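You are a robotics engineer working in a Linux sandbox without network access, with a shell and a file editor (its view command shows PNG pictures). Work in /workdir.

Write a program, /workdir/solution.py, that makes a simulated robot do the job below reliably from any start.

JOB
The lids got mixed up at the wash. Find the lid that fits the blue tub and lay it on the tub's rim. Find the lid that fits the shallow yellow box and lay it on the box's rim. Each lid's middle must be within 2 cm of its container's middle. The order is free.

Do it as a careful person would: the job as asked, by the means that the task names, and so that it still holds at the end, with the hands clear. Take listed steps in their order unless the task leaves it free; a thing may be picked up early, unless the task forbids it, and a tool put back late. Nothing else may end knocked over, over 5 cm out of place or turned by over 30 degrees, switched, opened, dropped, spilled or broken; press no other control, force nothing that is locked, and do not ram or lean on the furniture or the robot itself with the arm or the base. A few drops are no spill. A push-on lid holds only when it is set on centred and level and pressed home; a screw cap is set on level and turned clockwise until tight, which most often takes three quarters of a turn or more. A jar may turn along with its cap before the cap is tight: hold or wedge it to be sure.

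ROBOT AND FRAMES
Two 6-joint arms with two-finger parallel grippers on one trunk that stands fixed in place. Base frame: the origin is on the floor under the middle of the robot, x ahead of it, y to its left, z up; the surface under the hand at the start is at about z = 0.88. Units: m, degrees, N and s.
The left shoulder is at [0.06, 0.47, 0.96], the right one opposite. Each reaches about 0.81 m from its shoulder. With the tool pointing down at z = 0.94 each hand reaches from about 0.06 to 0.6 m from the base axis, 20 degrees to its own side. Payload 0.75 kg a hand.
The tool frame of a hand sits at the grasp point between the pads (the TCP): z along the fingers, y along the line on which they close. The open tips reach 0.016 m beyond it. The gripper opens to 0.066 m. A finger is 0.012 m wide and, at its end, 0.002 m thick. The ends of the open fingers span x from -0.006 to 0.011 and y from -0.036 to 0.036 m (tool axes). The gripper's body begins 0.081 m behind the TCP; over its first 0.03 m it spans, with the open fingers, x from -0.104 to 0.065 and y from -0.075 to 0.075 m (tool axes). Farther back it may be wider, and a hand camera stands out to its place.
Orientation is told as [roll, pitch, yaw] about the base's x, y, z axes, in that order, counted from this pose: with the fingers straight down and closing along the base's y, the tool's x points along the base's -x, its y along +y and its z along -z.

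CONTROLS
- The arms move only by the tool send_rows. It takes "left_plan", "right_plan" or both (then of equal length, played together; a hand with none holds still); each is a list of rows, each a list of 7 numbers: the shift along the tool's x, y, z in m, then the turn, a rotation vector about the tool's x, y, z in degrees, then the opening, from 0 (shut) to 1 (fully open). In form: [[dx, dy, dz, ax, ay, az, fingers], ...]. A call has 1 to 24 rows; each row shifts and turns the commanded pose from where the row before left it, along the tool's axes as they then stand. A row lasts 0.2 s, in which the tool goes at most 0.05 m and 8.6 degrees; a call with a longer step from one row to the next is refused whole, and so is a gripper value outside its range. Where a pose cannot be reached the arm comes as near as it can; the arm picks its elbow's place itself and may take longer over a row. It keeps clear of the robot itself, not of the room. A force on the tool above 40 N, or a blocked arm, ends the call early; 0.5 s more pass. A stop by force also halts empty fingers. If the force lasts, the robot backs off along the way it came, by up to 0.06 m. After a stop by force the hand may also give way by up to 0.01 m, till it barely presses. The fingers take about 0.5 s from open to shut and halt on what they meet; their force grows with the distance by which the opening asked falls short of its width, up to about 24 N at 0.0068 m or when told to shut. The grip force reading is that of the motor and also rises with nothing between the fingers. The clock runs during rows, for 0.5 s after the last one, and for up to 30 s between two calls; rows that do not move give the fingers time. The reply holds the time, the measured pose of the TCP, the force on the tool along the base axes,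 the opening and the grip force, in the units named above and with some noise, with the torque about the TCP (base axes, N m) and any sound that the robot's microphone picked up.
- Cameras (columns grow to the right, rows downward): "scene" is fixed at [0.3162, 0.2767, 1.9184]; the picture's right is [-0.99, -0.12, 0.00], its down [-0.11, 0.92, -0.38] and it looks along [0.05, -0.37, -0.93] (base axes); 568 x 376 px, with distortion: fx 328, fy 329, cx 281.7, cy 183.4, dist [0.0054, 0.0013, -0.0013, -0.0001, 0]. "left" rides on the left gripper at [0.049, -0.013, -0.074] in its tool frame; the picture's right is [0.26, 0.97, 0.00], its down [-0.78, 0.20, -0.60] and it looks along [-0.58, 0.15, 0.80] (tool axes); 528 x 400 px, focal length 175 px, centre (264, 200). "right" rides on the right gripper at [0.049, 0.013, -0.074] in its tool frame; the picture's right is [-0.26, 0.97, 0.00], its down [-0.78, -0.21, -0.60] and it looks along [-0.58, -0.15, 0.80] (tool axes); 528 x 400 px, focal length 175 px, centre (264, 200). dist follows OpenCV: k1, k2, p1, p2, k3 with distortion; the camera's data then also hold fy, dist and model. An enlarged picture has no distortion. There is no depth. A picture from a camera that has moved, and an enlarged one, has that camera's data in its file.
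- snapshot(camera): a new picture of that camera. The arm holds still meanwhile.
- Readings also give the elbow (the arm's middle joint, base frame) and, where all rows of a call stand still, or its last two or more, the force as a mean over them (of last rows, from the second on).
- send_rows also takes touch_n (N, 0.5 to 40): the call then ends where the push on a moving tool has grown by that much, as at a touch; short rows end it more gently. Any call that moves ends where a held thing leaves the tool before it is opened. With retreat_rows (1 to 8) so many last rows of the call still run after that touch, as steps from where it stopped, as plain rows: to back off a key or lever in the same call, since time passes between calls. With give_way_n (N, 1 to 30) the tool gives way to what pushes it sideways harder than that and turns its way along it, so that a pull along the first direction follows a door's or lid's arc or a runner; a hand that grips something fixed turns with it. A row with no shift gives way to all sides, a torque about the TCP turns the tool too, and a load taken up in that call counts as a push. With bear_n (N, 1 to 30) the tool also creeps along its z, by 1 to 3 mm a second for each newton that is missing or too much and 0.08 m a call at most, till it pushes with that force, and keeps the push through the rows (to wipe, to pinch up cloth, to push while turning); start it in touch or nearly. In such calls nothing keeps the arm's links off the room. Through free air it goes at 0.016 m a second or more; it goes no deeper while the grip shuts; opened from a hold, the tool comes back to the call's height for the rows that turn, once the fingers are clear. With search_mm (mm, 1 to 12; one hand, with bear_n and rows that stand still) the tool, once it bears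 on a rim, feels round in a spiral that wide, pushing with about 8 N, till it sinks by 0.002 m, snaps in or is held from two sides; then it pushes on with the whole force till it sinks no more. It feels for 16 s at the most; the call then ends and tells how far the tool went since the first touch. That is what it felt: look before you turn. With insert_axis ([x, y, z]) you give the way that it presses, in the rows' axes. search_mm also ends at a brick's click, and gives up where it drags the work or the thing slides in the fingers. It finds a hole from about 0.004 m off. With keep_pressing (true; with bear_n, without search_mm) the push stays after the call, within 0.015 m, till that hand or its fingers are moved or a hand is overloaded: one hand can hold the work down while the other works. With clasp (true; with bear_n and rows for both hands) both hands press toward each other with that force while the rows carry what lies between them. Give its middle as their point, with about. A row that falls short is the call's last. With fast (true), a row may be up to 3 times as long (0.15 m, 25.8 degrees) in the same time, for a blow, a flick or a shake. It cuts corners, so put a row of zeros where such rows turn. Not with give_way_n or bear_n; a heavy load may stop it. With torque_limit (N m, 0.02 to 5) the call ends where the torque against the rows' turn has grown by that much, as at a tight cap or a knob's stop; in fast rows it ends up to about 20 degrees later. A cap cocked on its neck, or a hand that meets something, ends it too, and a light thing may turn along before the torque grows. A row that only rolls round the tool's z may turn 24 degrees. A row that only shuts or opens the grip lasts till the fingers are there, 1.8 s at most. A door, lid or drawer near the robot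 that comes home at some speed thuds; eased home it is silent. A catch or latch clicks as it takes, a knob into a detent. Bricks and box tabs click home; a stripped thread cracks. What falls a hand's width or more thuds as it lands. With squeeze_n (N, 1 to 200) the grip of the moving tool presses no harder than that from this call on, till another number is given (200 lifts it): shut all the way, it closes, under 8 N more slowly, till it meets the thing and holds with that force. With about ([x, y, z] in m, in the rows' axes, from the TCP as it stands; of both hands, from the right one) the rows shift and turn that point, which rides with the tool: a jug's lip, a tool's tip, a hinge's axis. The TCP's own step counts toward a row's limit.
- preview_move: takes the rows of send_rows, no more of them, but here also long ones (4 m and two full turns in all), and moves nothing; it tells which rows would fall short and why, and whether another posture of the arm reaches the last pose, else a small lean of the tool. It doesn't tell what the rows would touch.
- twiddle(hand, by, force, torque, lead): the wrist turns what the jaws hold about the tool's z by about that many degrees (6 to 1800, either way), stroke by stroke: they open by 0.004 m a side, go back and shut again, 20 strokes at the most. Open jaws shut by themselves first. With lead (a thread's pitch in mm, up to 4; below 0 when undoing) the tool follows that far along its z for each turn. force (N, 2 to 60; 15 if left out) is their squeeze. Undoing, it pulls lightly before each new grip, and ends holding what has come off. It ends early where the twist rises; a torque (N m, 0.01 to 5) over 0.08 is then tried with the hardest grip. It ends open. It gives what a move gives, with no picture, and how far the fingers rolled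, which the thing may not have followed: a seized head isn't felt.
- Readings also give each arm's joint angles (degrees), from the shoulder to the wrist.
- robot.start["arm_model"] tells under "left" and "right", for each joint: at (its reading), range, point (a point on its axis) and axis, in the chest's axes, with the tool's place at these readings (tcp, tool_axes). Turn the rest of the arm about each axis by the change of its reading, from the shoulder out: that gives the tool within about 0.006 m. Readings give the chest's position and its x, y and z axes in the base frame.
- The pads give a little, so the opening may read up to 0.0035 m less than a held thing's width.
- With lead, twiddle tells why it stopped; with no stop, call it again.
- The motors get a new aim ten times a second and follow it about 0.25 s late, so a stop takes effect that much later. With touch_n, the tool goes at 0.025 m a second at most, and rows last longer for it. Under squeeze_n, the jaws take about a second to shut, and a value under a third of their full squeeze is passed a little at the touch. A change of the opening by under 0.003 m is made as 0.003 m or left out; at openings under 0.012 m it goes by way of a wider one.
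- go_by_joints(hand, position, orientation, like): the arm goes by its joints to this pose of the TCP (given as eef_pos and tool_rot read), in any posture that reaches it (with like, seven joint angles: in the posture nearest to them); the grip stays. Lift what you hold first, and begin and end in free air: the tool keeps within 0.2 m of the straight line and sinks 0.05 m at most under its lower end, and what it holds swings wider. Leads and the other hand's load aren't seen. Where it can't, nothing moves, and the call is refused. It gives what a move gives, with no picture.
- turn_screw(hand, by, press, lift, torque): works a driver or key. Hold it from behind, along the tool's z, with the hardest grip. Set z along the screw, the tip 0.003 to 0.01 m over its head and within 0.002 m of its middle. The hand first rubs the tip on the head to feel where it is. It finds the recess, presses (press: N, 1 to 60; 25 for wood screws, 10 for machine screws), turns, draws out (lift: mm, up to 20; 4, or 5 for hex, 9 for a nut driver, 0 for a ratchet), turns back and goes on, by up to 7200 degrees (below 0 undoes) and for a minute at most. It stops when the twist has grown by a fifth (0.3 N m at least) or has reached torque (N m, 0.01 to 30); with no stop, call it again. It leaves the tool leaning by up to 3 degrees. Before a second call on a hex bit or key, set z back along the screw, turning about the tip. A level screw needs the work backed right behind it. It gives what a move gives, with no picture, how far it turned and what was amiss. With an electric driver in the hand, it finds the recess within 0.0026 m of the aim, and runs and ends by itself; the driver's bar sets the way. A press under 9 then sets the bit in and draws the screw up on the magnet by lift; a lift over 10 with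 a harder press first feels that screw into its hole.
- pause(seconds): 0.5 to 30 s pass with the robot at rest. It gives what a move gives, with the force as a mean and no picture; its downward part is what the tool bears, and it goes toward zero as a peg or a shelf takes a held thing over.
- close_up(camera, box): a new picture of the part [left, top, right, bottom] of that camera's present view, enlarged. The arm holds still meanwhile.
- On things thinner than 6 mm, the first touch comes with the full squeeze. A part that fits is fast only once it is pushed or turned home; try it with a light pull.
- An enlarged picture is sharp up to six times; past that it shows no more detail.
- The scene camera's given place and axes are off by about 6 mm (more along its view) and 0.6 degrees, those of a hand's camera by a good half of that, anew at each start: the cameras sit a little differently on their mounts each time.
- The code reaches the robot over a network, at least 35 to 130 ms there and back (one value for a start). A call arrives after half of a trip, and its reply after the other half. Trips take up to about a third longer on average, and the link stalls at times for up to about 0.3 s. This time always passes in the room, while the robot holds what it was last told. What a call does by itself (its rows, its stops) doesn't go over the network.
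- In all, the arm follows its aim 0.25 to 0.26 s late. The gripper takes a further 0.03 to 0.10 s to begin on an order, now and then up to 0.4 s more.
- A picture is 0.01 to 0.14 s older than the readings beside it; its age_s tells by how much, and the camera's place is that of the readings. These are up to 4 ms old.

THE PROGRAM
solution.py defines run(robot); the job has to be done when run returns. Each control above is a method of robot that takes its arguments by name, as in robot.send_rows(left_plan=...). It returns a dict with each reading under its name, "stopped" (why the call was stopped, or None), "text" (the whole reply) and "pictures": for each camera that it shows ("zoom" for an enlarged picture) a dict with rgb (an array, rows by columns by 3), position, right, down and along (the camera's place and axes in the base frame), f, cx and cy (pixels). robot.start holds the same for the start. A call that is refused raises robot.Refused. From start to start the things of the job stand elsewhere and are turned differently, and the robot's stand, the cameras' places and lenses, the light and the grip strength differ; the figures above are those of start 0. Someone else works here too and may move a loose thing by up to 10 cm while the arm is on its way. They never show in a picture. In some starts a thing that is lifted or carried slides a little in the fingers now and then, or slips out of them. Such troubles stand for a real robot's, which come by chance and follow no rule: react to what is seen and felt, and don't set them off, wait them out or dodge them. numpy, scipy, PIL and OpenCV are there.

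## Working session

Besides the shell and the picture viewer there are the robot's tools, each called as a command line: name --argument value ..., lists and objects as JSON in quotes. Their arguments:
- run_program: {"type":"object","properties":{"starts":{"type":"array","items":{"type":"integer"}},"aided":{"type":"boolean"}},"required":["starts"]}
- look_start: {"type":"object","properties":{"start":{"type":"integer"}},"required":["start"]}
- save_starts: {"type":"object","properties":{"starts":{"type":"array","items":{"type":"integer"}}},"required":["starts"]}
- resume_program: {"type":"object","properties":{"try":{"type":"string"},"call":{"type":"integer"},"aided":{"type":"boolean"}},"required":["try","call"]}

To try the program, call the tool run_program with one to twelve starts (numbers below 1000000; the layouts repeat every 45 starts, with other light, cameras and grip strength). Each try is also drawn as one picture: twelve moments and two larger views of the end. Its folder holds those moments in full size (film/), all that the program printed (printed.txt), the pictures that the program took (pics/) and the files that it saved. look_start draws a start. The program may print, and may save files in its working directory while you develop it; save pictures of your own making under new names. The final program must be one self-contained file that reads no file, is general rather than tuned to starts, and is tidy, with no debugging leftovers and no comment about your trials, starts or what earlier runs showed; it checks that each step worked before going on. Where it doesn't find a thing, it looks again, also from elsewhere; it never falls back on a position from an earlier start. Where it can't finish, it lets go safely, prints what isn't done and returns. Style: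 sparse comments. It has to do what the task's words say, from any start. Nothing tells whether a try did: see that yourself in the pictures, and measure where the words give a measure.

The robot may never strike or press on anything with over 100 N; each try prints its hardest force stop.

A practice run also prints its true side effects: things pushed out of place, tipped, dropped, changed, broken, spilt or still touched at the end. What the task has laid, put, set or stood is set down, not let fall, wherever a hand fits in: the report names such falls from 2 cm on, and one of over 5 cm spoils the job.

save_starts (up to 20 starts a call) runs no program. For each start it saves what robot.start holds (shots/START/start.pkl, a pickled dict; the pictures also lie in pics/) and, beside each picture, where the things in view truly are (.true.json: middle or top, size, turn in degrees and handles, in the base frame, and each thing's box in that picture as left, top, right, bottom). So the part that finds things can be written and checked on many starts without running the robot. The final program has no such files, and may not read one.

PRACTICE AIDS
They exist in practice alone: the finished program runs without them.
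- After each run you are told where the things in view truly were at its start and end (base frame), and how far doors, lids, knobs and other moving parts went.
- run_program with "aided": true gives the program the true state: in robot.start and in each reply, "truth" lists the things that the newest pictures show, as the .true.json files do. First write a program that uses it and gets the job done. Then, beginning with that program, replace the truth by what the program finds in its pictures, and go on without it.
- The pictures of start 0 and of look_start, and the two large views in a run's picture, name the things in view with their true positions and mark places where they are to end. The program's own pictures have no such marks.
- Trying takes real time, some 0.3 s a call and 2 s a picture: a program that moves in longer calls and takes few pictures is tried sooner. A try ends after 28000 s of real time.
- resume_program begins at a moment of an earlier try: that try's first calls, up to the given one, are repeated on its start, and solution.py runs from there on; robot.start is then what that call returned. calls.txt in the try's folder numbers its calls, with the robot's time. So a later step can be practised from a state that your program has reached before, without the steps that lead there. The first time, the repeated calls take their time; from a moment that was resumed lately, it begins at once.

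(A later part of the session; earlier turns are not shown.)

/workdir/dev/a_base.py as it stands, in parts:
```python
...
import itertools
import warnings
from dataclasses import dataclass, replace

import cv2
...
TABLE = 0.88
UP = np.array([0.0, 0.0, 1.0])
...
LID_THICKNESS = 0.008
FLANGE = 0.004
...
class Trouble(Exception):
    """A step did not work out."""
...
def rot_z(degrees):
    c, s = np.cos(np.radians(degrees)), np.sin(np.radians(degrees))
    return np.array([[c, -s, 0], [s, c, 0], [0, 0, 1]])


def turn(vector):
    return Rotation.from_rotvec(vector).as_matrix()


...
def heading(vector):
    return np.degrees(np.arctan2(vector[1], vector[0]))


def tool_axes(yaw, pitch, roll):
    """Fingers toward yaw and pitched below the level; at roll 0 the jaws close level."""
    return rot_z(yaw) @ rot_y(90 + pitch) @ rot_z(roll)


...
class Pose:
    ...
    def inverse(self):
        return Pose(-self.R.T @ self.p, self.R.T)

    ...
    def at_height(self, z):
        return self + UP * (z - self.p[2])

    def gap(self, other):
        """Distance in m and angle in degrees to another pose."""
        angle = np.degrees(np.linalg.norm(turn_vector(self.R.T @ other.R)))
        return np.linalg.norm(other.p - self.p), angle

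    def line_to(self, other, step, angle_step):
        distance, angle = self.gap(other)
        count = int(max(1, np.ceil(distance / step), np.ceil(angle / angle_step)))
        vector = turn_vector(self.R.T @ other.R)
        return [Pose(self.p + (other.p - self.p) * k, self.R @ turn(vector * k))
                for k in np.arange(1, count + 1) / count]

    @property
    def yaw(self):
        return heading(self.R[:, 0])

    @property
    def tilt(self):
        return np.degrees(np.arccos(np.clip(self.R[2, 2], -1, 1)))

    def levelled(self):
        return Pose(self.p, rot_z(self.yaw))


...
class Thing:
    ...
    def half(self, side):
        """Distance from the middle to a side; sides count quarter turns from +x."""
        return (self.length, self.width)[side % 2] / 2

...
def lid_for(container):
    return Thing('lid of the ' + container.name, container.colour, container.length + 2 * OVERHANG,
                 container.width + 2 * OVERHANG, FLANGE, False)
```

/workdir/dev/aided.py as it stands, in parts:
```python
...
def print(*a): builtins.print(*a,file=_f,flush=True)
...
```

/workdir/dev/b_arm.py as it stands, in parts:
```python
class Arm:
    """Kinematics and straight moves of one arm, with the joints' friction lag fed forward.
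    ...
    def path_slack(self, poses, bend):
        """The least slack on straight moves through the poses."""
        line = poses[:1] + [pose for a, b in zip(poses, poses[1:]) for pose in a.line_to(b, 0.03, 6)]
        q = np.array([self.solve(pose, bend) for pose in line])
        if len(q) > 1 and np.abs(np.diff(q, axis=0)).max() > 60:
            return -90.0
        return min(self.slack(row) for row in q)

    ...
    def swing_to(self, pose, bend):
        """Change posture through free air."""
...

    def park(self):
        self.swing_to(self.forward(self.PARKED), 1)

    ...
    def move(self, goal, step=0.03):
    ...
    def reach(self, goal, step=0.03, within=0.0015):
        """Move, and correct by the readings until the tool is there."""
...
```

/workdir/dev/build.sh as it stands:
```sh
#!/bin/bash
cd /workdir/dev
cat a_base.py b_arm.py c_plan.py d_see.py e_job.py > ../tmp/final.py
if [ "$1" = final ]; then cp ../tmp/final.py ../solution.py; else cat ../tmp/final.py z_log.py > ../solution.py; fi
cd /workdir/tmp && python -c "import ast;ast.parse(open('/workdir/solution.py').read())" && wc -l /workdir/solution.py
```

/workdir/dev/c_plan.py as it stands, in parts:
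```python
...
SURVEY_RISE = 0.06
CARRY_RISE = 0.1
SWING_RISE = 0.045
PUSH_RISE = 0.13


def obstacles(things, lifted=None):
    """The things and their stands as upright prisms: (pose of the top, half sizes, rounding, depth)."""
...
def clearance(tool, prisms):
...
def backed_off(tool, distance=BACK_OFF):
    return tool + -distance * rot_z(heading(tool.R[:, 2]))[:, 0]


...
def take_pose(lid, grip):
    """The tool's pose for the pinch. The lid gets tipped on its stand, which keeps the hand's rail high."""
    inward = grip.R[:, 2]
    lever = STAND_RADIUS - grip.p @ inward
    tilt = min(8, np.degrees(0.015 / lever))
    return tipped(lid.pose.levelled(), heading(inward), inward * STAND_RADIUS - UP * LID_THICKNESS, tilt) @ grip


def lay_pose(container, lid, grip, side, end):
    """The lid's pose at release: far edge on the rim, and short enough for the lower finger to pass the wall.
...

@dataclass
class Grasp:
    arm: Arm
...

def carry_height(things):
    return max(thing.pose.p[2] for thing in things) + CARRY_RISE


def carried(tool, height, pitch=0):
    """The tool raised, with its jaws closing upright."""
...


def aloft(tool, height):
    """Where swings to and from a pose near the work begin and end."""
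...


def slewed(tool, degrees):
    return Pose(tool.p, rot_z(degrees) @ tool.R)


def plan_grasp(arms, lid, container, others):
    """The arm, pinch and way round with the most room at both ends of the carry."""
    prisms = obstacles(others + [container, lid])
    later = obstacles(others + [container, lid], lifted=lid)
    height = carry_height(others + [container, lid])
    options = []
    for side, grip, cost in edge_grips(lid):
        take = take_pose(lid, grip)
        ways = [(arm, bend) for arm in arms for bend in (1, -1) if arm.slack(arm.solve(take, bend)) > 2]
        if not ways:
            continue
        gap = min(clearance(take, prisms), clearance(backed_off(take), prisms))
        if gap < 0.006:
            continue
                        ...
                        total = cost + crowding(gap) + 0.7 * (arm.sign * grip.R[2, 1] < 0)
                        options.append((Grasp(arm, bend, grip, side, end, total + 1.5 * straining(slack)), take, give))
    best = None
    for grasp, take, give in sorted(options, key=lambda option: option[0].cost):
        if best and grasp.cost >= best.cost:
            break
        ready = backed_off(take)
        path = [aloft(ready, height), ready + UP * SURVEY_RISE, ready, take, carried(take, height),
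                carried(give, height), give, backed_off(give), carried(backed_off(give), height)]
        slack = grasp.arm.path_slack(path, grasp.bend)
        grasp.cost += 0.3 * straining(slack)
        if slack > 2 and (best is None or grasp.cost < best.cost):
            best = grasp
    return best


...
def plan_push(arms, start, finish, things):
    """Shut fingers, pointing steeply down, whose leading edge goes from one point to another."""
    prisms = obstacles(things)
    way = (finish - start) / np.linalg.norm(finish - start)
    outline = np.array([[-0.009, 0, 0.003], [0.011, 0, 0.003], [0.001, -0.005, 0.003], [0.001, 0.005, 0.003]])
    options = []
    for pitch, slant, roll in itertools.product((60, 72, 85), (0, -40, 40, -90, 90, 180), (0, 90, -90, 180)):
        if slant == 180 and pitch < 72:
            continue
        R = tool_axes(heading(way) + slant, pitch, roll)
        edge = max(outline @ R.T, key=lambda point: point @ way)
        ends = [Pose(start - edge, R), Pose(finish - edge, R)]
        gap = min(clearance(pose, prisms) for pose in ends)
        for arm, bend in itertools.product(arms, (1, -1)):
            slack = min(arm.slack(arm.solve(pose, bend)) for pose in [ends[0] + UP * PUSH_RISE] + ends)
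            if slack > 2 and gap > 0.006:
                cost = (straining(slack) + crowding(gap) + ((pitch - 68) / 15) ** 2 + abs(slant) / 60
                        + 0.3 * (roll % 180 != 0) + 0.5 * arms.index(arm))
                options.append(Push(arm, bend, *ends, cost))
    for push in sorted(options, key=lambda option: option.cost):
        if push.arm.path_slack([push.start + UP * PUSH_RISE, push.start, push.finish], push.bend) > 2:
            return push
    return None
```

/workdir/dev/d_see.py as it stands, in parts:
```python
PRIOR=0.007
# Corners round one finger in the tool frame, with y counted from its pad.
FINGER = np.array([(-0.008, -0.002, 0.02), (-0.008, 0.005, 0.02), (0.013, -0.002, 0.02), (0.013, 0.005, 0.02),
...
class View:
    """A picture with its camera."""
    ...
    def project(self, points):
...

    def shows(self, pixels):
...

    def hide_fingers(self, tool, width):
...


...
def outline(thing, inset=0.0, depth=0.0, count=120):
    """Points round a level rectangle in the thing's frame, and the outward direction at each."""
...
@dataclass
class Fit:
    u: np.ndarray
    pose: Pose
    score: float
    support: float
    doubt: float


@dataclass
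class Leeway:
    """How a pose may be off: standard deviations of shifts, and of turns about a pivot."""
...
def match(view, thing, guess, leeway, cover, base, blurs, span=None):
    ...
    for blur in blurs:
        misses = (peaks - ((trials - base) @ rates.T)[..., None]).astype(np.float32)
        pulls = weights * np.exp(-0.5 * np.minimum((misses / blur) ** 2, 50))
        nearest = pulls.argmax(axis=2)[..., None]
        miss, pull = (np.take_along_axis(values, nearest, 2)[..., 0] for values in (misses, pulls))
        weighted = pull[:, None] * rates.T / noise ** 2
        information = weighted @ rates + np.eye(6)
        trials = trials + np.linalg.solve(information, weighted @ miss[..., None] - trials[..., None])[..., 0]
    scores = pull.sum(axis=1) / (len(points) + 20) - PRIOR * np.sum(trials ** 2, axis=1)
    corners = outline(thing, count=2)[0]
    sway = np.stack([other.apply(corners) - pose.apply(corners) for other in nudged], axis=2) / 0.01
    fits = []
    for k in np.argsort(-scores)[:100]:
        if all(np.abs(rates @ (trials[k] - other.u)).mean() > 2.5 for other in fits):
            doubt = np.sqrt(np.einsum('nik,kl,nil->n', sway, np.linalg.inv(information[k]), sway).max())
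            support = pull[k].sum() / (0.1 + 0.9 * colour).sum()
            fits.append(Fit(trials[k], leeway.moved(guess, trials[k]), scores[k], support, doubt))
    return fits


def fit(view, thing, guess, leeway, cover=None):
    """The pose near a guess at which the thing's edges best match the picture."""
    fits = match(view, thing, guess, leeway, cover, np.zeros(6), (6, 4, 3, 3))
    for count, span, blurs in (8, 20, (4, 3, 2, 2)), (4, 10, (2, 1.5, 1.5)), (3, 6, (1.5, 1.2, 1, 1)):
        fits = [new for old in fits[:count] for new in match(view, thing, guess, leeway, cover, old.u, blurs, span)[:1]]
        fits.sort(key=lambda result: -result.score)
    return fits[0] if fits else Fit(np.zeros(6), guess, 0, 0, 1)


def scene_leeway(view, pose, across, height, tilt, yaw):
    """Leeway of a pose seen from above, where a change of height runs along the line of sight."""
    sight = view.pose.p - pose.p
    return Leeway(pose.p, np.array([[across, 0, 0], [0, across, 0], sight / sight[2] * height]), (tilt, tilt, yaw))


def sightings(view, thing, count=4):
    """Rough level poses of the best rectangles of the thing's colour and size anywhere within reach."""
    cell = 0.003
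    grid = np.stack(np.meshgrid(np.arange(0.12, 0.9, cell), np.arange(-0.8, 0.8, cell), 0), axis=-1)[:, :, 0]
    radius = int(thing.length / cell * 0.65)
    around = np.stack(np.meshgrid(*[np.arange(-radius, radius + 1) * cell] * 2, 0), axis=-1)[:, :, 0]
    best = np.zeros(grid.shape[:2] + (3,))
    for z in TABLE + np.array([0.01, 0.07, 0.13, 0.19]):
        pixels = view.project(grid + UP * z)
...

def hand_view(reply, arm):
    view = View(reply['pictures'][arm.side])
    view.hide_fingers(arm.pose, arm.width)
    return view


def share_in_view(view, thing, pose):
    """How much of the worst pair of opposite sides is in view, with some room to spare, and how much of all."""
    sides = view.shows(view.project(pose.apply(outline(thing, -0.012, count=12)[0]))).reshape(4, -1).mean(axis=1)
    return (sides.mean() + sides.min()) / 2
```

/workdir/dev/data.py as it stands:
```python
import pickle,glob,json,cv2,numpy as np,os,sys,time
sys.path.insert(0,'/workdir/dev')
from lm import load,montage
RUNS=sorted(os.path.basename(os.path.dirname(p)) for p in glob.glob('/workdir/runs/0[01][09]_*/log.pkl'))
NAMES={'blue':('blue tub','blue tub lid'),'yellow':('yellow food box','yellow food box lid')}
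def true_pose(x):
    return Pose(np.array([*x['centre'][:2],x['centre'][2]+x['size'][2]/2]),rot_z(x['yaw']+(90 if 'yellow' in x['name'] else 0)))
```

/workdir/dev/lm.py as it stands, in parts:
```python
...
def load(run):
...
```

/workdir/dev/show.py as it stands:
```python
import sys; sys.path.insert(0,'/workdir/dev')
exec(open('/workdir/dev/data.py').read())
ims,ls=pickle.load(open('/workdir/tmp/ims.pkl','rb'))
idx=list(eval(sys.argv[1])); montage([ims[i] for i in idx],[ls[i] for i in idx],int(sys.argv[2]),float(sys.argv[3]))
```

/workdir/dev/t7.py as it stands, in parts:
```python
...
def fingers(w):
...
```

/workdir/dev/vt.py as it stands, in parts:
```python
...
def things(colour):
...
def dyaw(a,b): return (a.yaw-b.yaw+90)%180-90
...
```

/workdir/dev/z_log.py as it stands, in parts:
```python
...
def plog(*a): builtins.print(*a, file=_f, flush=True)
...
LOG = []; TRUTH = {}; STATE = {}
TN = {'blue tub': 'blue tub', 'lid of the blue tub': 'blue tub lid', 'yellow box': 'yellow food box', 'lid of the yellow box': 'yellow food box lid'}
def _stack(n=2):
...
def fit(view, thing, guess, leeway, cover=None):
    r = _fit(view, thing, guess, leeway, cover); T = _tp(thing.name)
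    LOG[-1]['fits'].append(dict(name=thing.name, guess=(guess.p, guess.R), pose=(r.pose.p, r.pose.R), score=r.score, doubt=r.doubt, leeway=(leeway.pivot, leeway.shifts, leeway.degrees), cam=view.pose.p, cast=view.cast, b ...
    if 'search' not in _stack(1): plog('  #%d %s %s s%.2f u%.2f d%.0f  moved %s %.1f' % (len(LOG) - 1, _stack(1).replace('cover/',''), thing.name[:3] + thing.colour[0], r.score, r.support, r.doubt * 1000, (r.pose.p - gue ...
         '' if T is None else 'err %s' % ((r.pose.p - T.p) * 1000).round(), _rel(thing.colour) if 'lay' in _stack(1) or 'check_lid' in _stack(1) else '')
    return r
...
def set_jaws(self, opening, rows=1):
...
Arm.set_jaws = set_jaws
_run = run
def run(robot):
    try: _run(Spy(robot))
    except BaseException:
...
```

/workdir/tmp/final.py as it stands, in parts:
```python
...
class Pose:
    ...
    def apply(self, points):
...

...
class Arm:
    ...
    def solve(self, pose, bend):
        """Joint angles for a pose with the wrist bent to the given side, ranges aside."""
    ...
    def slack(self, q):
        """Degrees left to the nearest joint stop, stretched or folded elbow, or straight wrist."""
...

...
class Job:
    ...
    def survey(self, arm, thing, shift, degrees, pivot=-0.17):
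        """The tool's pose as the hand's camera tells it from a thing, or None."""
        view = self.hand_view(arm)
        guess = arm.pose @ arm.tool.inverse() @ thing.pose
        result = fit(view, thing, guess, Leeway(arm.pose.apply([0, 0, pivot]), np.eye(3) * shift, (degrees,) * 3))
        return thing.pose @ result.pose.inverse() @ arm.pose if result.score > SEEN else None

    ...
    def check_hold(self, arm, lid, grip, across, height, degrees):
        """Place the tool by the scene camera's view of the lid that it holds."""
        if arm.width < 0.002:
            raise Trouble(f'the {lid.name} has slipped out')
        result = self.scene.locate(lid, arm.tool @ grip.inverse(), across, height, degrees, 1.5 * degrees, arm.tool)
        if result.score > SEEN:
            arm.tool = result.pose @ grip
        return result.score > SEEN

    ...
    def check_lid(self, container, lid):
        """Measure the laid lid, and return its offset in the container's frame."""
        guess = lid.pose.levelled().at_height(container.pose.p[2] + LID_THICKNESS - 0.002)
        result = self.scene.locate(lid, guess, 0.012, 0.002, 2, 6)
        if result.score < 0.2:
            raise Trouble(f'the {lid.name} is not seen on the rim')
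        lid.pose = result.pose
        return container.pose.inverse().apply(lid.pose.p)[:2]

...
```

```bash
cd /workdir; cat > dev/t9.py <<'EOF'
exec(open('/workdir/dev/vt.py').read())
ims=[];ls=[]
for s in sorted(int(x) for x in os.listdir('/workdir/shots') if int(x)>=int(sys.argv[1])):
    st=pickle.load(open(f'/workdir/shots/{s}/start.pkl','rb')); v=View(st['pictures']['scene']); tr=json.load(open(f'/workdir/shots/{s}/pics/000_scene.true.json'))
    tr={x['name']:x for x in (tr if isinstance(tr,list) else tr['things'])}; line=str(s).ljust(4); im=st['pictures']['scene']['rgb'].copy(); bad=False
    for col in NAMES:
        c,l=things(col); S=sightings(v,c)
        for n,th in zip(NAMES[col],(c,l)):
            if n not in tr: line+=' MISSING'; bad=True; continue
            T=true_pose(tr[n]); d=[np.linalg.norm(v.project(p.p)-v.project(T.p)) for p in S]; k=int(np.argmin(d)) if d else -1
            line+=' %d(%2.0f %3.0f)'%(k,min(d[k],99),dyaw(S[k],T)) if d else ' none'
            bad|=not d or k>1 or d[k]>9 or abs(dyaw(S[k],T))>8
            cv2.polylines(im,[v.project(T.apply(outline(th,count=2)[0])).astype(np.int32)],True,(255,0,0),1)
    if bad: print(line); ims.append(im); ls.append(str(s))
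pickle.dump((ims,ls),open('/workdir/tmp/ims.pkl','wb')); print(len(ims))
EOF
python dev/t9.py 45
```

```text
56   1( 2  -3) 0( 2   0) 0( 2   0) 1(22 -90)
93   0( 3   2) 1(15 -90) 1( 3   0) 0( 1   0)
95   0( 1   0) 1(12 -90) 1( 2   0) 0( 2   0)
103  0(12  -3) 1(11   0) 1(11   0) 0(10   0)
4
```

```bash
cd /workdir; python dev/show.py "range(4)" 2 1.0
```

```text
(no output)
```

View /workdir/tmp/a.png

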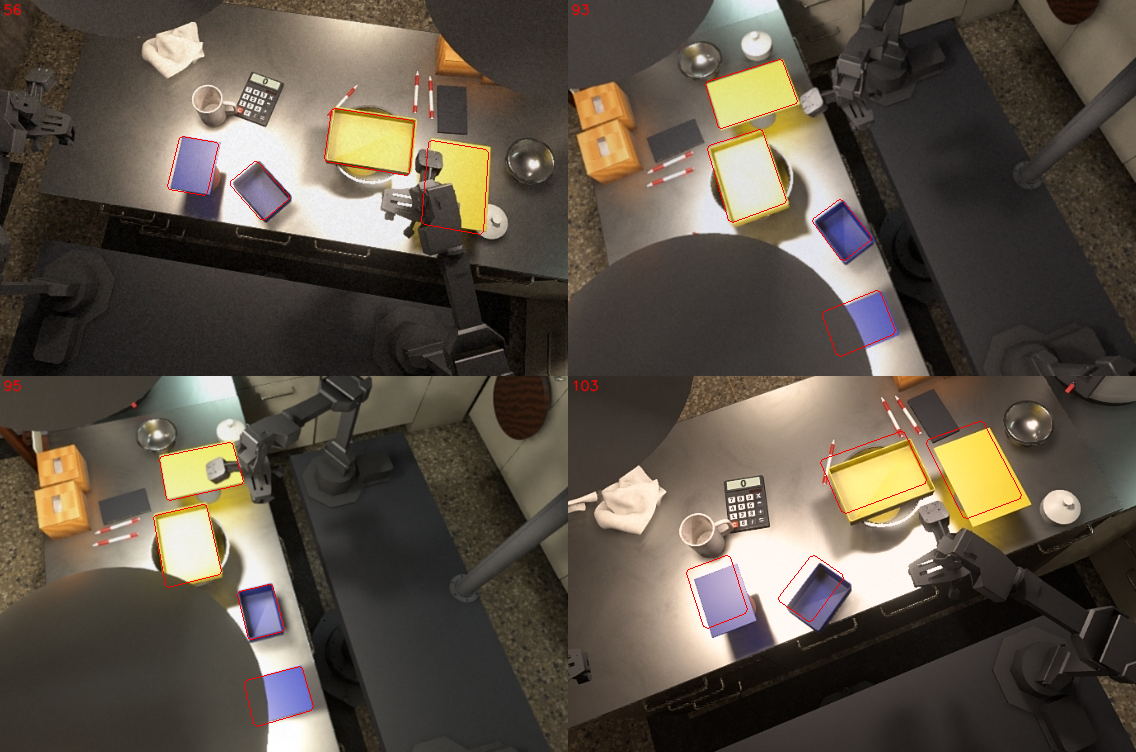

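```bash
cd /workdir; python - <<'EOF'
s=open('dev/d_see.py').read()
s=s.replace('PRIOR=0.007\n','').replace('PRIOR * np.sum','0.007 * np.sum')
s=s[:s.index('\ndef hand_view')]
s=s.replace('''    support: float
    doubt: float
''','''    support: float

    @property
    def good(self):
        return self.score > 0.17 and self.support > 0.42
''')
s=s.replace('''    corners = outline(thing, count=2)[0]
    sway = np.stack([other.apply(corners) - pose.apply(corners) for other in nudged], axis=2) / 0.01
''','')
s=s.replace('''            doubt = np.sqrt(np.einsum('nik,kl,nil->n', sway, np.linalg.inv(information[k]), sway).max())
''','')
s=s.replace("scores[k], support, doubt))","scores[k], support))").replace("guess, 0, 0, 1)","guess, 0, 0)")
s=s.replace('''class Fit:
''','''class Fit:
    """score is about the share of the outline that lies on edges; support leaves out where it seems hidden."""
''')
s+='''
def share_in_view(view, thing, pose):
    """How much of the outline is in the picture with room to spare, with weight on the worst side."""
    sides = view.shows(view.project(pose.apply(outline(thing, -0.012, count=12)[0]))).reshape(4, -1).mean(axis=1)
    return (sides.mean() + sides.min()) / 2


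class Scene:
    """The fixed camera."""

    def __init__(self, robot):
        self.robot = robot
        self.shift = np.zeros(3)
        self.whole = None

    def view(self, picture, cast=None):
        return View({**picture, 'position': picture['position'] + self.shift}, cast)

    def overview(self):
        self.whole = self.view(self.robot.snapshot(camera='scene')['pictures']['scene'])
        return self.whole

    def zoom(self, thing, pose):
        pixels = self.whole.project(pose.apply(outline(thing, -0.06, count=2)[0]))
        box = np.clip([pixels.min(axis=0), pixels.max(axis=0)], 0, self.whole.size).astype(int)
        if np.min(box[1] - box[0]) < 25:
            return self.overview()
        reply = self.robot.close_up(camera='scene', box=box.ravel().tolist())
        return self.view(reply['pictures']['zoom'], self.whole.cast)

    def locate(self, thing, guess, *spreads, pivot=None, cover=None):
        view = self.zoom(thing, guess)
        return fit(view, thing, guess, sight_leeway(view, pivot or guess, *spreads), cover)

    def along_sight(self, pose, rise):
        sight = self.whole.pose.p - pose.p
        return pose + sight / sight[2] * rise


'''
s=s.replace('def scene_leeway','def sight_leeway').replace("def sightings(view, thing, count=4)","def sightings(view, thing, count=3)")
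open('dev/d_see.py','w').write(s)
s=open('dev/vt.py').read(); s+='scene_leeway=sight_leeway\n'; open('dev/vt.py','w').write(s)

s=open('dev/c_plan.py').read()
s=s.replace("carried(give, height), give, backed_off(give), carried(backed_off(give), height)]","carried(give, height), give, backed_off(give), carried(backed_off(give), height)]")
open('dev/c_plan.py','w').write(s)
s=open('dev/z_log.py').read()
s=s.replace(" u%.2f d%.0f "," u%.2f%s ").replace("r.doubt * 1000,","'' if r.good else ' BAD',").replace("doubt=r.doubt, ","support=r.support, ")
s=s.replace("_run = run\n","_run = run\ndef print(*a): plog('PRINT', *a); builtins.print(*a)\n")
s=s.replace("'lay' in _stack(1) or","'lay' in _stack(1) or 'set_down' in _stack(1) or").replace("_stack(1).replace('cover/','')","_stack(1).replace('attempt/','').replace('bring/','').replace('centre/','')")
open('dev/z_log.py','w').write(s)
s=open('dev/a_base.py').read()
s=s.replace('''import warnings
from dataclasses''','''import warnings
from contextlib import suppress
from dataclasses''').replace('''@dataclass
class Thing:''','''@dataclass(eq=False)
class Thing:''')
open('dev/a_base.py','w').write(s)
EOF
cat > dev/e_job.py <<'EOF'
ROUNDS = 4
CENTRED = 0.007
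TOLERANCE = 0.016


class Job:
    def __init__(self, robot):
        self.robot = robot
        self.mishaps = (Trouble, robot.Refused)
        readings = dict(robot.start)
        self.arms = [Arm(robot, side, readings) for side in ('left', 'right')]
        self.scene = Scene(robot)
        containers = [Thing('blue tub', 'blue', 0.14, 0.1, 0.056, True),
                      Thing('yellow box', 'yellow', 0.22, 0.15, 0.031, True)]
        self.pairs = [(container, lid_for(container)) for container in containers]
        self.laid = set()

    @property
    def things(self):
        return [thing for pair in self.pairs for thing in pair if thing.pose]

    @property
    def height(self):
        """The height for carrying."""
        return max([thing.pose.p[2] for thing in self.things], default=TABLE + 0.15) + CARRY_RISE

    def hand_view(self, arm):
        view = View(self.robot.snapshot(camera=arm.side)['pictures'][arm.side])
        view.hide_fingers(arm.pose, arm.width)
        return view

    def spots(self, thing, thorough):
        """Places that may hold a thing of this colour and size, each with a picture of it."""
        for spot in sightings(self.scene.overview(), thing):
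            yield self.scene.zoom(thing, spot), spot
        for arm, y in itertools.product(self.arms, (0.3, 0.05)) if thorough else ():
            arm.swing_to(Pose(np.array([0.4, -arm.sign * y, TABLE + 0.36]), tool_axes(0, 70, 180)), 1)
            view = self.hand_view(arm)
            arm.park()
            for spot in sightings(view, thing, 2):
                yield view, spot

    def search(self, container, lid, thorough):
        """Find the two separate things that best fit the shapes of a container and its lid."""
        fits = {container: [], lid: []}
        for view, spot in self.spots(container, thorough):
            for thing, quarter in itertools.product(fits, (0, 90)):
                result = fit(view, thing, slewed(spot, quarter), sight_leeway(view, spot, 0.018, 0.06, 0, 6))
                fits[thing] += [result] if result.good else []

        def apart(a, b):
            level = self.scene.along_sight(a.pose, b.pose.p[2] - a.pose.p[2])
            return level.gap(b.pose)[0] > 0.75 * container.width

        choices = [(a, b) for a in fits[container] for b in fits[lid] if apart(a, b)]
        if not choices:
            raise Trouble(f'the {container.name} and its lid are not both in sight')
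        for thing, result in zip(fits, max(choices, key=lambda pair: pair[0].score + pair[1].score)):
            closer = self.scene.locate(thing, result.pose, 0.02, 0.03, 0, 4)
            thing.pose = closer.pose if closer.good else result.pose
        if not container.raised:
            self.ground(container)
        for thing in fits:
            thing.stand = thing.pose + -UP * thing.depth if thing.raised else None

    def ground(self, container):
        """Put a container on the table. The first time, part of its miss is laid to the camera's height."""
        if not self.scene.shift.any():
            self.scene.shift = UP * 0.6 * (TABLE + container.height - container.pose.p[2])
            for thing in self.things:
                thing.pose += self.scene.shift
        container.pose = self.scene.along_sight(container.pose, TABLE + container.height - container.pose.p[2])

    def lookout(self, arm, bend, thing, start, pitches=(0,)):
        """A pose near start and as high from which the hand's camera sees the thing well, and how well."""
        view = self.hand_view(arm)
        across = rot_z(heading(start.R[:, 2]))[:, 1]
        options = []
        for pitch, x, y in itertools.product(pitches, *[np.linspace(-0.12, 0.12, 13)] * 2):
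            pose = Pose(start.p + [x, y, 0], turn(np.radians(pitch) * across) @ start.R)
            share = share_in_view(view, thing, arm.pose @ pose.inverse() @ thing.pose)
            options.append((share - 0.004 * pitch - 2 * np.hypot(x, y), pose, share))
        for _, pose, share in sorted(options, key=lambda option: -option[0]):
            if arm.path_slack([pose, start], bend) > 2:
                return pose, share
        return start, 0

    def survey(self, arm, thing, shift, degrees, behind=0.0):
        """The tool's pose as the hand's camera tells it from a thing, or None."""
        leeway = Leeway(arm.pose.apply([0, 0, -behind]), np.eye(3) * shift, (degrees,) * 3)
        result = fit(self.hand_view(arm), thing, arm.pose @ arm.tool.inverse() @ thing.pose, leeway)
        return thing.pose @ result.pose.inverse() @ arm.pose if result.good else None

    def approach(self, arm, bend, thing, start, pitches=(0,)):
        """Swing over a thing, place the tool by it, and go to start."""
        arm.swing_to(self.lookout(arm, bend, thing, start, pitches)[0], bend)
        tool = self.survey(arm, thing, 0.02, 3, arm.hand)
        if not tool:
            raise Trouble(f'the {thing.name} is not where it was seen')
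        arm.tool = tool
        arm.move(start)

    def let_go(self, arm, opening=1.0):
        """Opening lowers the under finger, and the lid's edge with it."""
        arm.set_jaws(opening, 5)
        arm.move(backed_off(arm.tool), 0.01)
        arm.move(carried(arm.tool, self.height))

    def take(self, grasp, lid):
        arm, take = grasp.arm, take_pose(lid, grasp.grip)
        ready = backed_off(take)
        self.approach(arm, grasp.bend, lid, aloft(ready, self.height), (0, 10, 20, 30))
        arm.reach(ready + UP * SURVEY_RISE)
        arm.tool = self.survey(arm, lid, 0.005, 1.5, arm.hand) or arm.tool
        arm.reach(ready)
        try:
            for _ in range(3):
                arm.reach(take, 0.01)
                arm.set_jaws(0.25, 4)
                arm.set_jaws(0)
                if FLANGE + 0.001 < arm.width < LID_THICKNESS + 0.004:
                    return
                # The pads have caught the thin flange or nothing, so the tool is further back than it seemed.
                arm.set_jaws(1, 5)
                arm.tool = backed_off(arm.tool, 0.008)
            raise Trouble(f'the pinch does not catch the {lid.name}')
        except self.mishaps:
            self.let_go(arm)
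            raise

    def check_hold(self, arm, lid, grip, across, height, degrees):
        """Place the tool by the scene camera's view of the lid that it holds, if there is one."""
        if arm.width < FLANGE / 2:
            raise Trouble(f'the {lid.name} has slipped out')
        result = self.scene.locate(lid, arm.tool @ grip.inverse(), across, height, degrees, 2 * degrees, pivot=arm.tool)
        if result.good:
            arm.tool = result.pose @ grip
        return result.good

    def aim(self, grasp, container, lid, above):
        """Place the held lid relative to the container. Returns whether the scene camera can follow the two."""
        arm, grip = grasp.arm, grasp.grip
        lookout, share = self.lookout(arm, grasp.bend, container, above)
        arm.move(above)
        arm.move(lookout)
        held = self.check_hold(arm, lid, grip, 0.02, 0.02, 4)
        seen = self.scene.locate(container, container.pose, 0.01, 0, 0, 4,
                                 cover=replace(lid, pose=arm.tool @ grip.inverse()))
        tool = self.survey(arm, container, *((0.007, 2) if held and seen.good else (0.02, 3)))
        if held and seen.good:
            if seen.pose.gap(container.pose)[0] > 0.008:
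                raise Trouble(f'the {container.name} has moved')
            # From above, height shows only as size, so a full side view gets half the say.
            if tool and share > 0.75:
                arm.tool = self.scene.along_sight(arm.tool, np.clip(tool.p[2] - arm.tool.p[2], -0.025, 0.025) / 2)
            return True
        if not tool or seen.score < -1:
            raise Trouble(f'the {container.name} is not where it was seen')
        arm.tool = tool
        return False

    def lower(self, arm, lid, grip, pose, watched):
        """Bring the held lid down to just above a pose; pressing on would shove what it lies on."""
        give = pose @ grip
        arm.move(carried(give, self.height))
        for rise in (0.045, 0.02):
            arm.move(give + UP * rise, rise / 2)
            if watched:
                self.check_hold(arm, lid, grip, 0.008, 0, 1.5)
        arm.move(give + UP * 0.005, 0.006)

    def bring(self, container, lid):
        """Carry a lid to its container's rim, or else back to where it was."""
        others = [thing for thing in self.things if thing not in (container, lid)]
        grasp = plan_grasp(self.arms, lid, container, others, self.height)
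        if not grasp:
            raise Trouble(f'no hand can take the {lid.name} to the rim')
        arm, grip = grasp.arm, grasp.grip
        laid = lay_pose(container, lid, grip, grasp.side, grasp.end)
        self.take(grasp, lid)
        take, error = arm.tool, arm.error
        try:
            arm.move(take + UP * 0.02, 0.01)
            arm.move(carried(take, self.height))
            self.lower(arm, lid, grip, laid, self.aim(grasp, container, lid, carried(laid @ grip, self.height)))
        except self.mishaps:
            with suppress(*self.mishaps):
                arm.move(carried(arm.tool, self.height))
                if arm.width > FLANGE / 2:
                    arm.error = error
                    self.lower(arm, lid, grip, take @ grip.inverse(), False)
            self.let_go(arm)
            raise
        self.check_hold(arm, lid, grip, 0.003, 0, 1)
        lid.pose = laid.levelled().at_height(container.pose.p[2] + LID_THICKNESS)
        self.laid.add(lid)
        self.let_go(arm, 0.55 if laid.tilt < 5 else 1)

    def check_lid(self, container, lid):
        """Measure a laid lid afresh, if the scene camera sees it."""
        guess = lid.pose.at_height(container.pose.p[2] + LID_THICKNESS - 0.002)
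        result = self.scene.locate(lid, guess, 0.012, 0.002, 2, 7)
        if result.good:
            lid.pose = result.pose.levelled()
        return result.good

    def push(self, container, lid):
        """Push the lid's most overhanging edge home with shut fingers."""
        offset = container.pose.inverse().apply(lid.pose.p)[:2]
        side = int(np.argmax([*offset, *-offset]))
        outward = container.pose.R @ rot_z(90 * side)[:, 0]

        def way_left():
            return (lid.pose.p - container.pose.p) @ outward

        edge = lid.pose.at_height(container.pose.p[2] + 0.002).p + outward * lid.half(side)
        push = plan_push(self.arms, edge + outward * PUSH_GAP, edge - outward * way_left(), self.things)
        if not push:
            raise Trouble(f'no hand can push the {lid.name} further')
        arm, above = push.arm, push.start + UP * PUSH_RISE
        self.approach(arm, push.bend, lid, above)
        arm.set_jaws(0)
        try:
            arm.reach(push.start, 0.02)
            stroke = PUSH_GAP + way_left() - 0.005
            for _ in range(4):
                arm.move(arm.tool + -outward * stroke, 0.005)
                lid.pose += -outward * min(stroke, way_left())
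                if not self.check_lid(container, lid) or way_left() < 0.002:
                    break
                stroke = way_left()
        finally:
            arm.move(push.start, 0.015)
            arm.move(above)

    def withdraw(self):
        for arm in self.arms:
            if not arm.parked:
                if arm.tool.p[2] < self.height + SWING_RISE - 0.01:
                    with suppress(*self.mishaps):
                        arm.move(arm.tool.at_height(self.height + SWING_RISE))
                arm.park()
                arm.set_jaws(1)

    def miss(self, container, lid):
        """How far a laid lid's middle is from its container's."""
        self.withdraw()
        if not self.check_lid(container, lid):
            self.laid.discard(lid)
            raise Trouble(f'the {lid.name} is not seen on the rim')
        return np.linalg.norm((lid.pose.p - container.pose.p)[:2])

    def attempt(self, container, lid, thorough):
        self.withdraw()
        if lid not in self.laid:
            self.search(container, lid, thorough)
            for other in self.pairs:
                if not other[0].pose:
                    with suppress(Trouble):
                        self.search(*other, False)
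            self.bring(container, lid)
        for _ in range(3):
            if self.miss(container, lid) < CENTRED:
                break
            self.push(container, lid)

    def unfinished(self):
        left = []
        for container, lid in self.pairs:
            with suppress(*self.mishaps):
                if lid in self.laid and self.miss(container, lid) < TOLERANCE:
                    continue
            left.append((container, lid))
        return left


def run(robot):
    job = Job(robot)
    left = job.pairs
    for attempts in range(ROUNDS):
        for container, lid in left:
            try:
                job.attempt(container, lid, attempts > 0)
            except job.mishaps as mishap:
                print(f'{container.name}: {mishap}')
        left = job.unfinished()
        if not left:
            break
    with suppress(*job.mishaps):
        job.withdraw()
    for container, _ in left:
        print(f'Not done: the lid does not lie centred on the {container.name}.')
EOF
python - <<'EOF'
s=open('/workdir/dev/c_plan.py').read()
s=s.replace('''def carry_height(things):
    return max(thing.pose.p[2] for thing in things) + CARRY_RISE


''','').replace("def plan_grasp(arms, lid, container, others):","def plan_grasp(arms, lid, container, others, height):").replace("    height = carry_height(others + [container, lid])\n","")
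s=s.replace("PUSH_RISE = 0.13\n","PUSH_RISE = 0.13\nPUSH_GAP = 0.025\n").replace(" + 0.5 * arms.index(arm))",")")
open('/workdir/dev/c_plan.py','w').write(s)
s=open('/workdir/dev/b_arm.py').read()
s=s.replace('''    def park(self):''','''    @property
    def parked(self):
        return np.abs(self.joints - self.PARKED).max() < 6

    def park(self):''')
open('/workdir/dev/b_arm.py','w').write(s)
EOF
dev/build.sh; cat dev/plantest.py
```

```text
1122 /workdir/solution.py
import pickle,json,time,sys
for f in ('a_base','b_arm','c_plan'): exec(open(f'/workdir/dev/{f}.py').read())
np.set_printoptions(precision=3,suppress=True)
class Rb: pass
def load(i):
    T={}
    for c in ['scene','left','right']:
        for t in json.load(open(f'/workdir/shots/{i}/pics/000_{c}.true.json'))['things']: T[t['name']]=t
    r=Rb(); r.start=pickle.load(open(f'/workdir/shots/{i}/start.pkl','rb'))
    tub=Thing('blue tub','blue',.14,.1,.056,True); box=Thing('yellow food box','yellow',.22,.15,.031,True)
    th=[tub,lid_for(tub),box,lid_for(box)]
    for t,n in zip(th,['blue tub','blue tub lid','yellow food box','yellow food box lid']):
        x=T[n]; t.pose=Pose(np.array([*x['centre'][:2],x['foot_top_z'][1]]),rot_z(x['yaw']+(90 if 'yellow' in n else 0)))
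    return r,th
if __name__=='__main__':
  for i in range(20):
    r,th=load(i); rd=dict(r.start); arms=[Arm(r,s,rd) for s in('left','right')]
    for k in (0,2):
        c,l=th[k],th[k+1]; o=[t for t in th if t is not c and t is not l]
        t0=time.time(); g=plan_grasp(arms,l,c,o); dt=time.time()-t0
        if g is None: print(i,c.name,'NONE'); continue
        take=take_pose(l,g.grip); lp=lay_pose(c,l,g.grip,g.side,g.end); give=lp@g.grip; pr=obstacles(th)
        side=(g.side+2*g.end)%4
        ps=[plan_push([g.arm]+[a for a in arms if a is not g.arm],c.pose.p+c.pose.R@rot_z(90*(side+j))[:,0]*(c.half(side+j)+0.04),c.pose.p+c.pose.R@rot_z(90*(side+j))[:,0]*c.half(side+j),th) for j in range(4)]
        print(i,c.colour[0],'%.1fs'%dt,g.arm.side[0],g.bend,'cost %.1f'%g.cost,'cam up' if g.arm.sign*g.grip.R[2,1]>0 else 'cam dn',(take.p-l.pose.p)[:2],'yaw %d -> %d'%(heading(take.R[:,2]),heading(give.R[:,2])),'tilt %d'%round(lp.tilt),'gap %.3f %.3f'%(clearance(take,pr),clearance(give,obstacles(th,l))),[p and (p.arm.side[0],round(float(p.cost),1)) for p in ps])
```

```bash
cd /workdir; python - <<'EOF'
s=open('dev/e_job.py').read()
a=s.index('    def check_hold(self'); b=s.index('    def push(self')
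s=s[:a]+'''    def check_hold(self, arm, lid, grip, across, height, degrees):
        """Place the tool by the scene camera's view of the lid that it holds, if there is such a view."""
        if arm.width < FLANGE / 2:
            raise Trouble(f'the {lid.name} has slipped out')
        result = self.scene.locate(lid, arm.tool @ grip.inverse(), across, height, degrees, 2 * degrees, pivot=arm.tool)
        if result.good:
            arm.tool = result.pose @ grip
        return result.good

    def seen_in_place(self, container, lid, pose):
        """Whether the scene camera sees the container where it was, past a lid at pose."""
        return self.scene.locate(container, container.pose, 0.001, 0, 0, 1, cover=replace(lid, pose=pose)).good

    def aim(self, grasp, container, lid):
        """Place the held lid and the container relative to each other."""
        arm, grip = grasp.arm, grasp.grip
        above = carried(lay_pose(container, lid, grip, grasp.side, grasp.end) @ grip, self.height)
        lookout, share = self.lookout(arm, grasp.bend, container, above)
        arm.move(above)
        arm.move(lookout)
        held = self.check_hold(arm, lid, grip, 0.02, 0.02, 4)
        if held and self.seen_in_place(container, lid, arm.tool @ grip.inverse()):
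            # From above, height shows only as size, so a full view from the side gets half the say.
            tool = share > 0.75 and self.survey(arm, container, 0.007, 2)
            if tool:
                arm.tool = self.scene.along_sight(arm.tool, np.clip(tool.p[2] - arm.tool.p[2], -0.025, 0.025) / 2)
            return
        tool = self.survey(arm, container, 0.02, 3)
        if not tool or held and tool.gap(arm.tool)[0] > 0.03:
            raise Trouble(f'the {container.name} is not where it was seen')
        if held:
            container.pose = (arm.tool @ tool.inverse() @ container.pose).levelled()
        else:
            arm.tool = tool

    def lower(self, arm, lid, grip, pose):
        """Bring the held lid down to just above a pose; pressing on would shove what it is laid on."""
        give = pose @ grip
        arm.move(carried(give, self.height))
        for rise in (0.045, 0.02):
            arm.move(give + UP * rise, rise / 2)
            self.check_hold(arm, lid, grip, 0.008, 0, 1.5)
        arm.move(give + UP * 0.005, 0.006)
        self.check_hold(arm, lid, grip, 0.004, 0, 1)
        distance, angle = arm.tool.gap(give + UP * 0.005)
        if distance > 0.012 or angle > 8:
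            raise Trouble(f'the {lid.name} does not get to its place')

    def bring(self, container, lid):
        """Carry a lid to its container's rim, or else back to where it was."""
        others = [thing for thing in self.things if thing not in (container, lid)]
        grasp = plan_grasp(self.arms, lid, container, others, self.height)
        if not grasp:
            raise Trouble(f'no hand can take the {lid.name} to the rim')
        arm, grip = grasp.arm, grasp.grip
        self.take(grasp, lid)
        take, error = arm.tool, arm.error
        try:
            arm.move(take + UP * 0.02, 0.01)
            arm.move(carried(take, self.height))
            self.aim(grasp, container, lid)
            laid = lay_pose(container, lid, grip, grasp.side, grasp.end)
            self.lower(arm, lid, grip, laid)
            if not (self.seen_in_place(container, lid, laid) or self.survey(arm, container, 0.004, 1.5)):
                raise Trouble(f'the {container.name} is no longer under its lid')
        except self.mishaps:
            with suppress(*self.mishaps):
                arm.move(carried(arm.tool, self.height))
                if arm.width > FLANGE / 2:
                    arm.error = error
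                    self.lower(arm, lid, grip, take @ grip.inverse())
            self.let_go(arm)
            raise
        lid.pose = laid.levelled().at_height(container.pose.p[2] + LID_THICKNESS)
        self.laid.add(lid)
        self.let_go(arm, 0.55 if laid.tilt < 5 else 1)

    def check_lid(self, container, lid):
        """Measure a laid lid afresh, if the scene camera sees it."""
        guess = lid.pose.at_height(container.pose.p[2] + LID_THICKNESS - 0.002)
        result = self.scene.locate(lid, guess, 0.012, 0.002, 2, 7)
        if result.good:
            lid.pose = result.pose.levelled()
        return result.good

'''+s[b:]
a=s.index('    def miss(self'); b=s.index('    def attempt(self')
s=s[:a]+'''    def miss(self, container, lid):
        """How far a laid lid's middle is from its container's."""
        self.withdraw()
        if self.check_lid(container, lid):
            # Little of a covered container shows, so it takes clear signs to believe that it has moved.
            view = self.scene.zoom(container, container.pose)
            stayed, moved = (fit(view, container, container.pose, sight_leeway(view, container.pose, *spreads), lid)
                             for spreads in ((0.002, 0, 0, 1), (0.015, 0, 0, 5)))
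            if moved.score > max(0.4, stayed.score + 0.2):
                container.pose = moved.pose
        else:
            arm = min(self.arms, key=lambda arm: arm.sign * lid.pose.p[1])
            arm.swing_to(watch_pose(lid.pose.p[1]), 1)
            if not self.survey(arm, lid, 0.02, 3, arm.hand):
                self.laid.discard(lid)
                raise Trouble(f'the {lid.name} is not seen on the rim')
        return np.linalg.norm((lid.pose.p - container.pose.p)[:2])

'''+s[b:]
s=s.replace("arm.swing_to(Pose(np.array([0.4, -arm.sign * y, TABLE + 0.36]), tool_axes(0, 70, 180)), 1)","arm.swing_to(watch_pose(-arm.sign * y), 1)")
open('dev/e_job.py','w').write(s)
s=open('dev/c_plan.py').read()
s=s.replace('''def slewed(''','''def watch_pose(y):
    """A pose from which a hand's camera looks over the counter."""
    return Pose(np.array([0.33, y, TABLE + 0.42]), tool_axes(0, 62, 0))


def slewed(''')
open('dev/c_plan.py','w').write(s)
s=open('dev/z_log.py').read()
s=s.replace("'lay' in _stack(1) or 'set_down' in _stack(1) or","'check_hold' in _stack(1) or 'miss' in _stack(1) or")
open('dev/z_log.py','w').write(s)
EOF
dev/build.sh
cat > dev/pt4.py <<'EOF'
import pickle,json,time,sys
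for f in ('a_base','b_arm','c_plan'): exec(open(f'/workdir/dev/{f}.py').read())
np.set_printoptions(precision=3,suppress=True)
class Rb: pass
r=Rb(); r.start=pickle.load(open('/workdir/shots/0/start.pkl','rb')); arms=[Arm(r,s,dict(r.start)) for s in('left','right')]
print([[round(a.slack(a.solve(watch_pose(-a.sign*y),1))) for y in (-0.05,0,0.05,0.3,0.5)] for a in arms])
rows=[]
for i in range(20):
    T={}
    for c in ['scene','left','right']:
        for t in json.load(open(f'/workdir/shots/{i}/pics/000_{c}.true.json'))['things']: T[t['name']]=t
    b=T['yellow food box']['centre']; rows.append((T['blue tub lid']['centre'][:2],T['blue tub']['centre'][:2],T['blue tub']['yaw'],T['yellow food box lid']['centre'][:2],b[:2]))
for x in sorted(rows,key=lambda x:(x[4][1],x[0][0])): print(*x)
EOF
python dev/pt4.py
```

```text
1146 /workdir/solution.py
[[-18, -18, -18, 13, 19], [-18, -18, -18, 13, 19]]
[0.42, 0.17] [0.351, -0.001] 110.0 [0.48, -0.5] [0.56, -0.27]
[0.42, 0.17] [0.41, -0.062] 90.0 [0.48, -0.5] [0.56, -0.27]
[0.42, 0.17] [0.431, -0.044] 129.0 [0.48, -0.5] [0.56, -0.27]
[0.42, 0.17] [0.401, -0.003] -129.0 [0.48, -0.5] [0.56, -0.27]
[0.42, 0.17] [0.496, -0.014] 108.0 [0.48, -0.5] [0.56, -0.27]
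[0.47, 0.17] [0.417, -0.031] -57.0 [0.53, -0.5] [0.61, -0.27]
[0.47, 0.17] [0.404, 0.024] 117.0 [0.53, -0.5] [0.61, -0.27]
[0.42, 0.22] [0.37, -0.01] 87.0 [0.48, -0.45] [0.56, -0.22]
[0.42, 0.22] [0.375, -0.017] -74.0 [0.48, -0.45] [0.56, -0.22]
[0.42, 0.22] [0.432, -0.025] 80.0 [0.48, -0.45] [0.56, -0.22]
[0.42, 0.22] [0.348, 0.069] -82.0 [0.48, -0.45] [0.56, -0.22]
[0.42, 0.22] [0.442, 0.059] -164.0 [0.48, -0.45] [0.56, -0.22]
[0.47, 0.22] [0.459, 0.029] -152.0 [0.53, -0.45] [0.61, -0.22]
[0.42, 0.27] [0.395, 0.11] -160.0 [0.48, -0.4] [0.56, -0.17]
[0.42, 0.27] [0.421, 0.087] 75.0 [0.48, -0.4] [0.56, -0.17]
[0.42, 0.27] [0.406, 0.038] 173.0 [0.48, -0.4] [0.56, -0.17]
[0.42, 0.27] [0.419, 0.087] -151.0 [0.48, -0.4] [0.56, -0.17]
[0.42, 0.27] [0.393, 0.026] -161.0 [0.48, -0.4] [0.56, -0.17]
[0.42, 0.27] [0.365, 0.019] -5.0 [0.48, -0.4] [0.56, -0.17]
[0.42, 0.32] [0.374, 0.083] -131.0 [0.48, -0.35] [0.56, -0.12]
```

```bash
cd /workdir; python - <<'EOF'
s=open('dev/c_plan.py').read()
a=s.index('def watch_pose'); b=s.index('def slewed(')
s=s[:a]+'''def watch_pose(arm, point):
    """A pose from which the hand's camera looks down at the counter round a point."""
    yaw = heading(point - arm.shoulder)
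    return Pose(point - 0.12 * rot_z(yaw)[:, 0], tool_axes(yaw, 62, 0)).at_height(TABLE + 0.4)


'''+s[b:]
open('dev/c_plan.py','w').write(s)
s=open('dev/e_job.py').read()
s=s.replace("watch_pose(-arm.sign * y)","watch_pose(arm, np.array([0.47, -arm.sign * y, TABLE]))").replace("watch_pose(lid.pose.p[1])","watch_pose(arm, lid.pose.p)").replace("(0.3, 0.05))","(0.35, 0.08))")
open('dev/e_job.py','w').write(s)
EOF
cat > dev/pt4.py <<'EOF'
import pickle,json,time,sys
for f in ('a_base','b_arm','c_plan'): exec(open(f'/workdir/dev/{f}.py').read())
np.set_printoptions(precision=3,suppress=True)
class Rb: pass
r=Rb(); r.start=pickle.load(open('/workdir/shots/0/start.pkl','rb')); arms=[Arm(r,s,dict(r.start)) for s in('left','right')]
print([[round(a.slack(a.solve(watch_pose(a,np.array([x,-a.sign*y,1])),1))) for x in(0.35,0.47,0.6) for y in (0,0.08,0.35)] for a in arms])
rng=np.random.default_rng(int(sys.argv[1])); n=0; C=[]
while n<int(sys.argv[2]):
    dy=rng.choice([0,.05,.1,.15]); dx=rng.choice([0,0,.05]); b=np.array([*rng.normal(size=2)*0.012,0])
    tub=Thing('blue tub','blue',.14,.1,.056,True); box=Thing('yellow food box','yellow',.22,.15,.031,True); th=[tub,lid_for(tub),box,lid_for(box)]
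    P=[(rng.uniform(.345,.5),.17+dy-rng.uniform(.145,.26),.936,rng.uniform(0,180)),(.42+dx,.17+dy,1.013,0),(.56+dx,-.27+dy,1.022,90),(.48+dx,-.5+dy,1.013,0)]
    for t,p in zip(th,P):
        t.pose=Pose(np.array(p[:3])+b+UP*rng.normal()*0.007*(t is not tub),rot_z(p[3]+rng.normal()*0.7)); t.stand=t.pose+-UP*t.depth if t.raised else None
    G=tub.pose.apply([[x*.07,y*.05,0] for x in np.linspace(-1,1,7) for y in np.linspace(-1,1,7)])
    if G[:,0].min()<0.295+b[0] or np.hypot(*(G-box.pose.p)[:,:2].T).min()<0.12 or np.all(np.abs(G-th[1].pose.p)[:,:2]<[.082,.062],axis=1).any(): continue
    n+=1; h=max(t.pose.p[2] for t in th)+CARRY_RISE
    for k in (0,2):
        c,l=th[k],th[k+1]; o=[t for t in th if t is not c and t is not l]
        g=plan_grasp(arms,l,c,o,h)
        if g is None: print(n,c.name,'NONE',P[0],dx,dy,b); continue
        lp=lay_pose(c,l,g.grip,g.side,g.end); give=lp@g.grip; take=take_pose(l,g.grip); gt=clearance(take,obstacles(th))
        l.pose=lp.levelled().at_height(c.pose.p[2]+0.008); side=(g.side+2*g.end)%4; out=c.pose.R@rot_z(90*side)[:,0]
        e=l.pose.at_height(c.pose.p[2]+.002).p+out*l.half(side); way=(l.pose.p-c.pose.p)@out
        p=plan_push(arms,e+out*.025,e-out*way,th)
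        up=g.arm.path_slack([carried(backed_off(give),h),carried(backed_off(give),h+SWING_RISE)],g.bend)
        C.append((k,g.cost,p.cost if p else 99,up,gt,clearance(give,obstacles(th,l))))
        if not p or g.cost>9: print(n,c.name,'cost %.1f'%g.cost,'push',p and p.cost,np.round(P[0],3),dx,dy,b,'yaw %d -> %d'%(heading(take.R[:,2]),heading(give.R[:,2])),g.arm.side)
        l.pose=c.pose+UP*0.004
C=np.array(C)
for k in (0,2): print(k,np.percentile(C[C[:,0]==k,1:],[0,10,50,90,100],axis=0).T)
EOF
time (python dev/pt4.py 1 60 > tmp/p1.txt & python dev/pt4.py 2 60 > tmp/p2.txt; wait); cat tmp/p1.txt tmp/p2.txt
```

```text
[[-3, 24, 19, -18, -18, 24, -18, -18, -4], [-3, 24, 19, -18, -18, 24, -18, -18, -4]]
0 [[ 1.273  1.273  2.04   4.472  6.288]
 [ 0.512  0.523  0.572  1.988  4.745]
 [-6.353  2.891 16.908 31.181 43.   ]
 [ 0.022  0.031  0.035  0.037  0.038]
 [ 0.013  0.017  0.019  0.02   0.02 ]]
2 [[ 2.527  3.296  4.267  5.021  6.28 ]
 [ 0.583  0.607  0.726  1.603  3.236]
 [ 0.943  2.915 14.128 18.112 22.597]
 [ 0.014  0.02   0.025  0.031  0.034]
 [ 0.025  0.03   0.043  0.057  0.06 ]]
[[-3, 24, 19, -18, -18, 24, -18, -18, -4], [-3, 24, 19, -18, -18, 24, -18, -18, -4]]
0 [[  1.273   1.273   2.357   4.565   5.217]
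 [  0.512   0.523   0.564   1.464   3.166]
 [-13.245   3.739  15.057  32.516  41.009]
 [  0.024   0.03    0.035   0.038   0.038]
 [  0.016   0.017   0.019   0.02    0.02 ]]
2 [[ 2.449  3.286  4.242  5.473  6.585]
 [ 0.583  0.607  0.696  2.293  3.98 ]
 [-0.997  2.856 14.846 18.87  20.725]
 [ 0.013  0.018  0.024  0.031  0.034]
 [ 0.014  0.029  0.043  0.057  0.06 ]]
real	1m39.036s
user	3m16.037s
sys	0m0.100s
```

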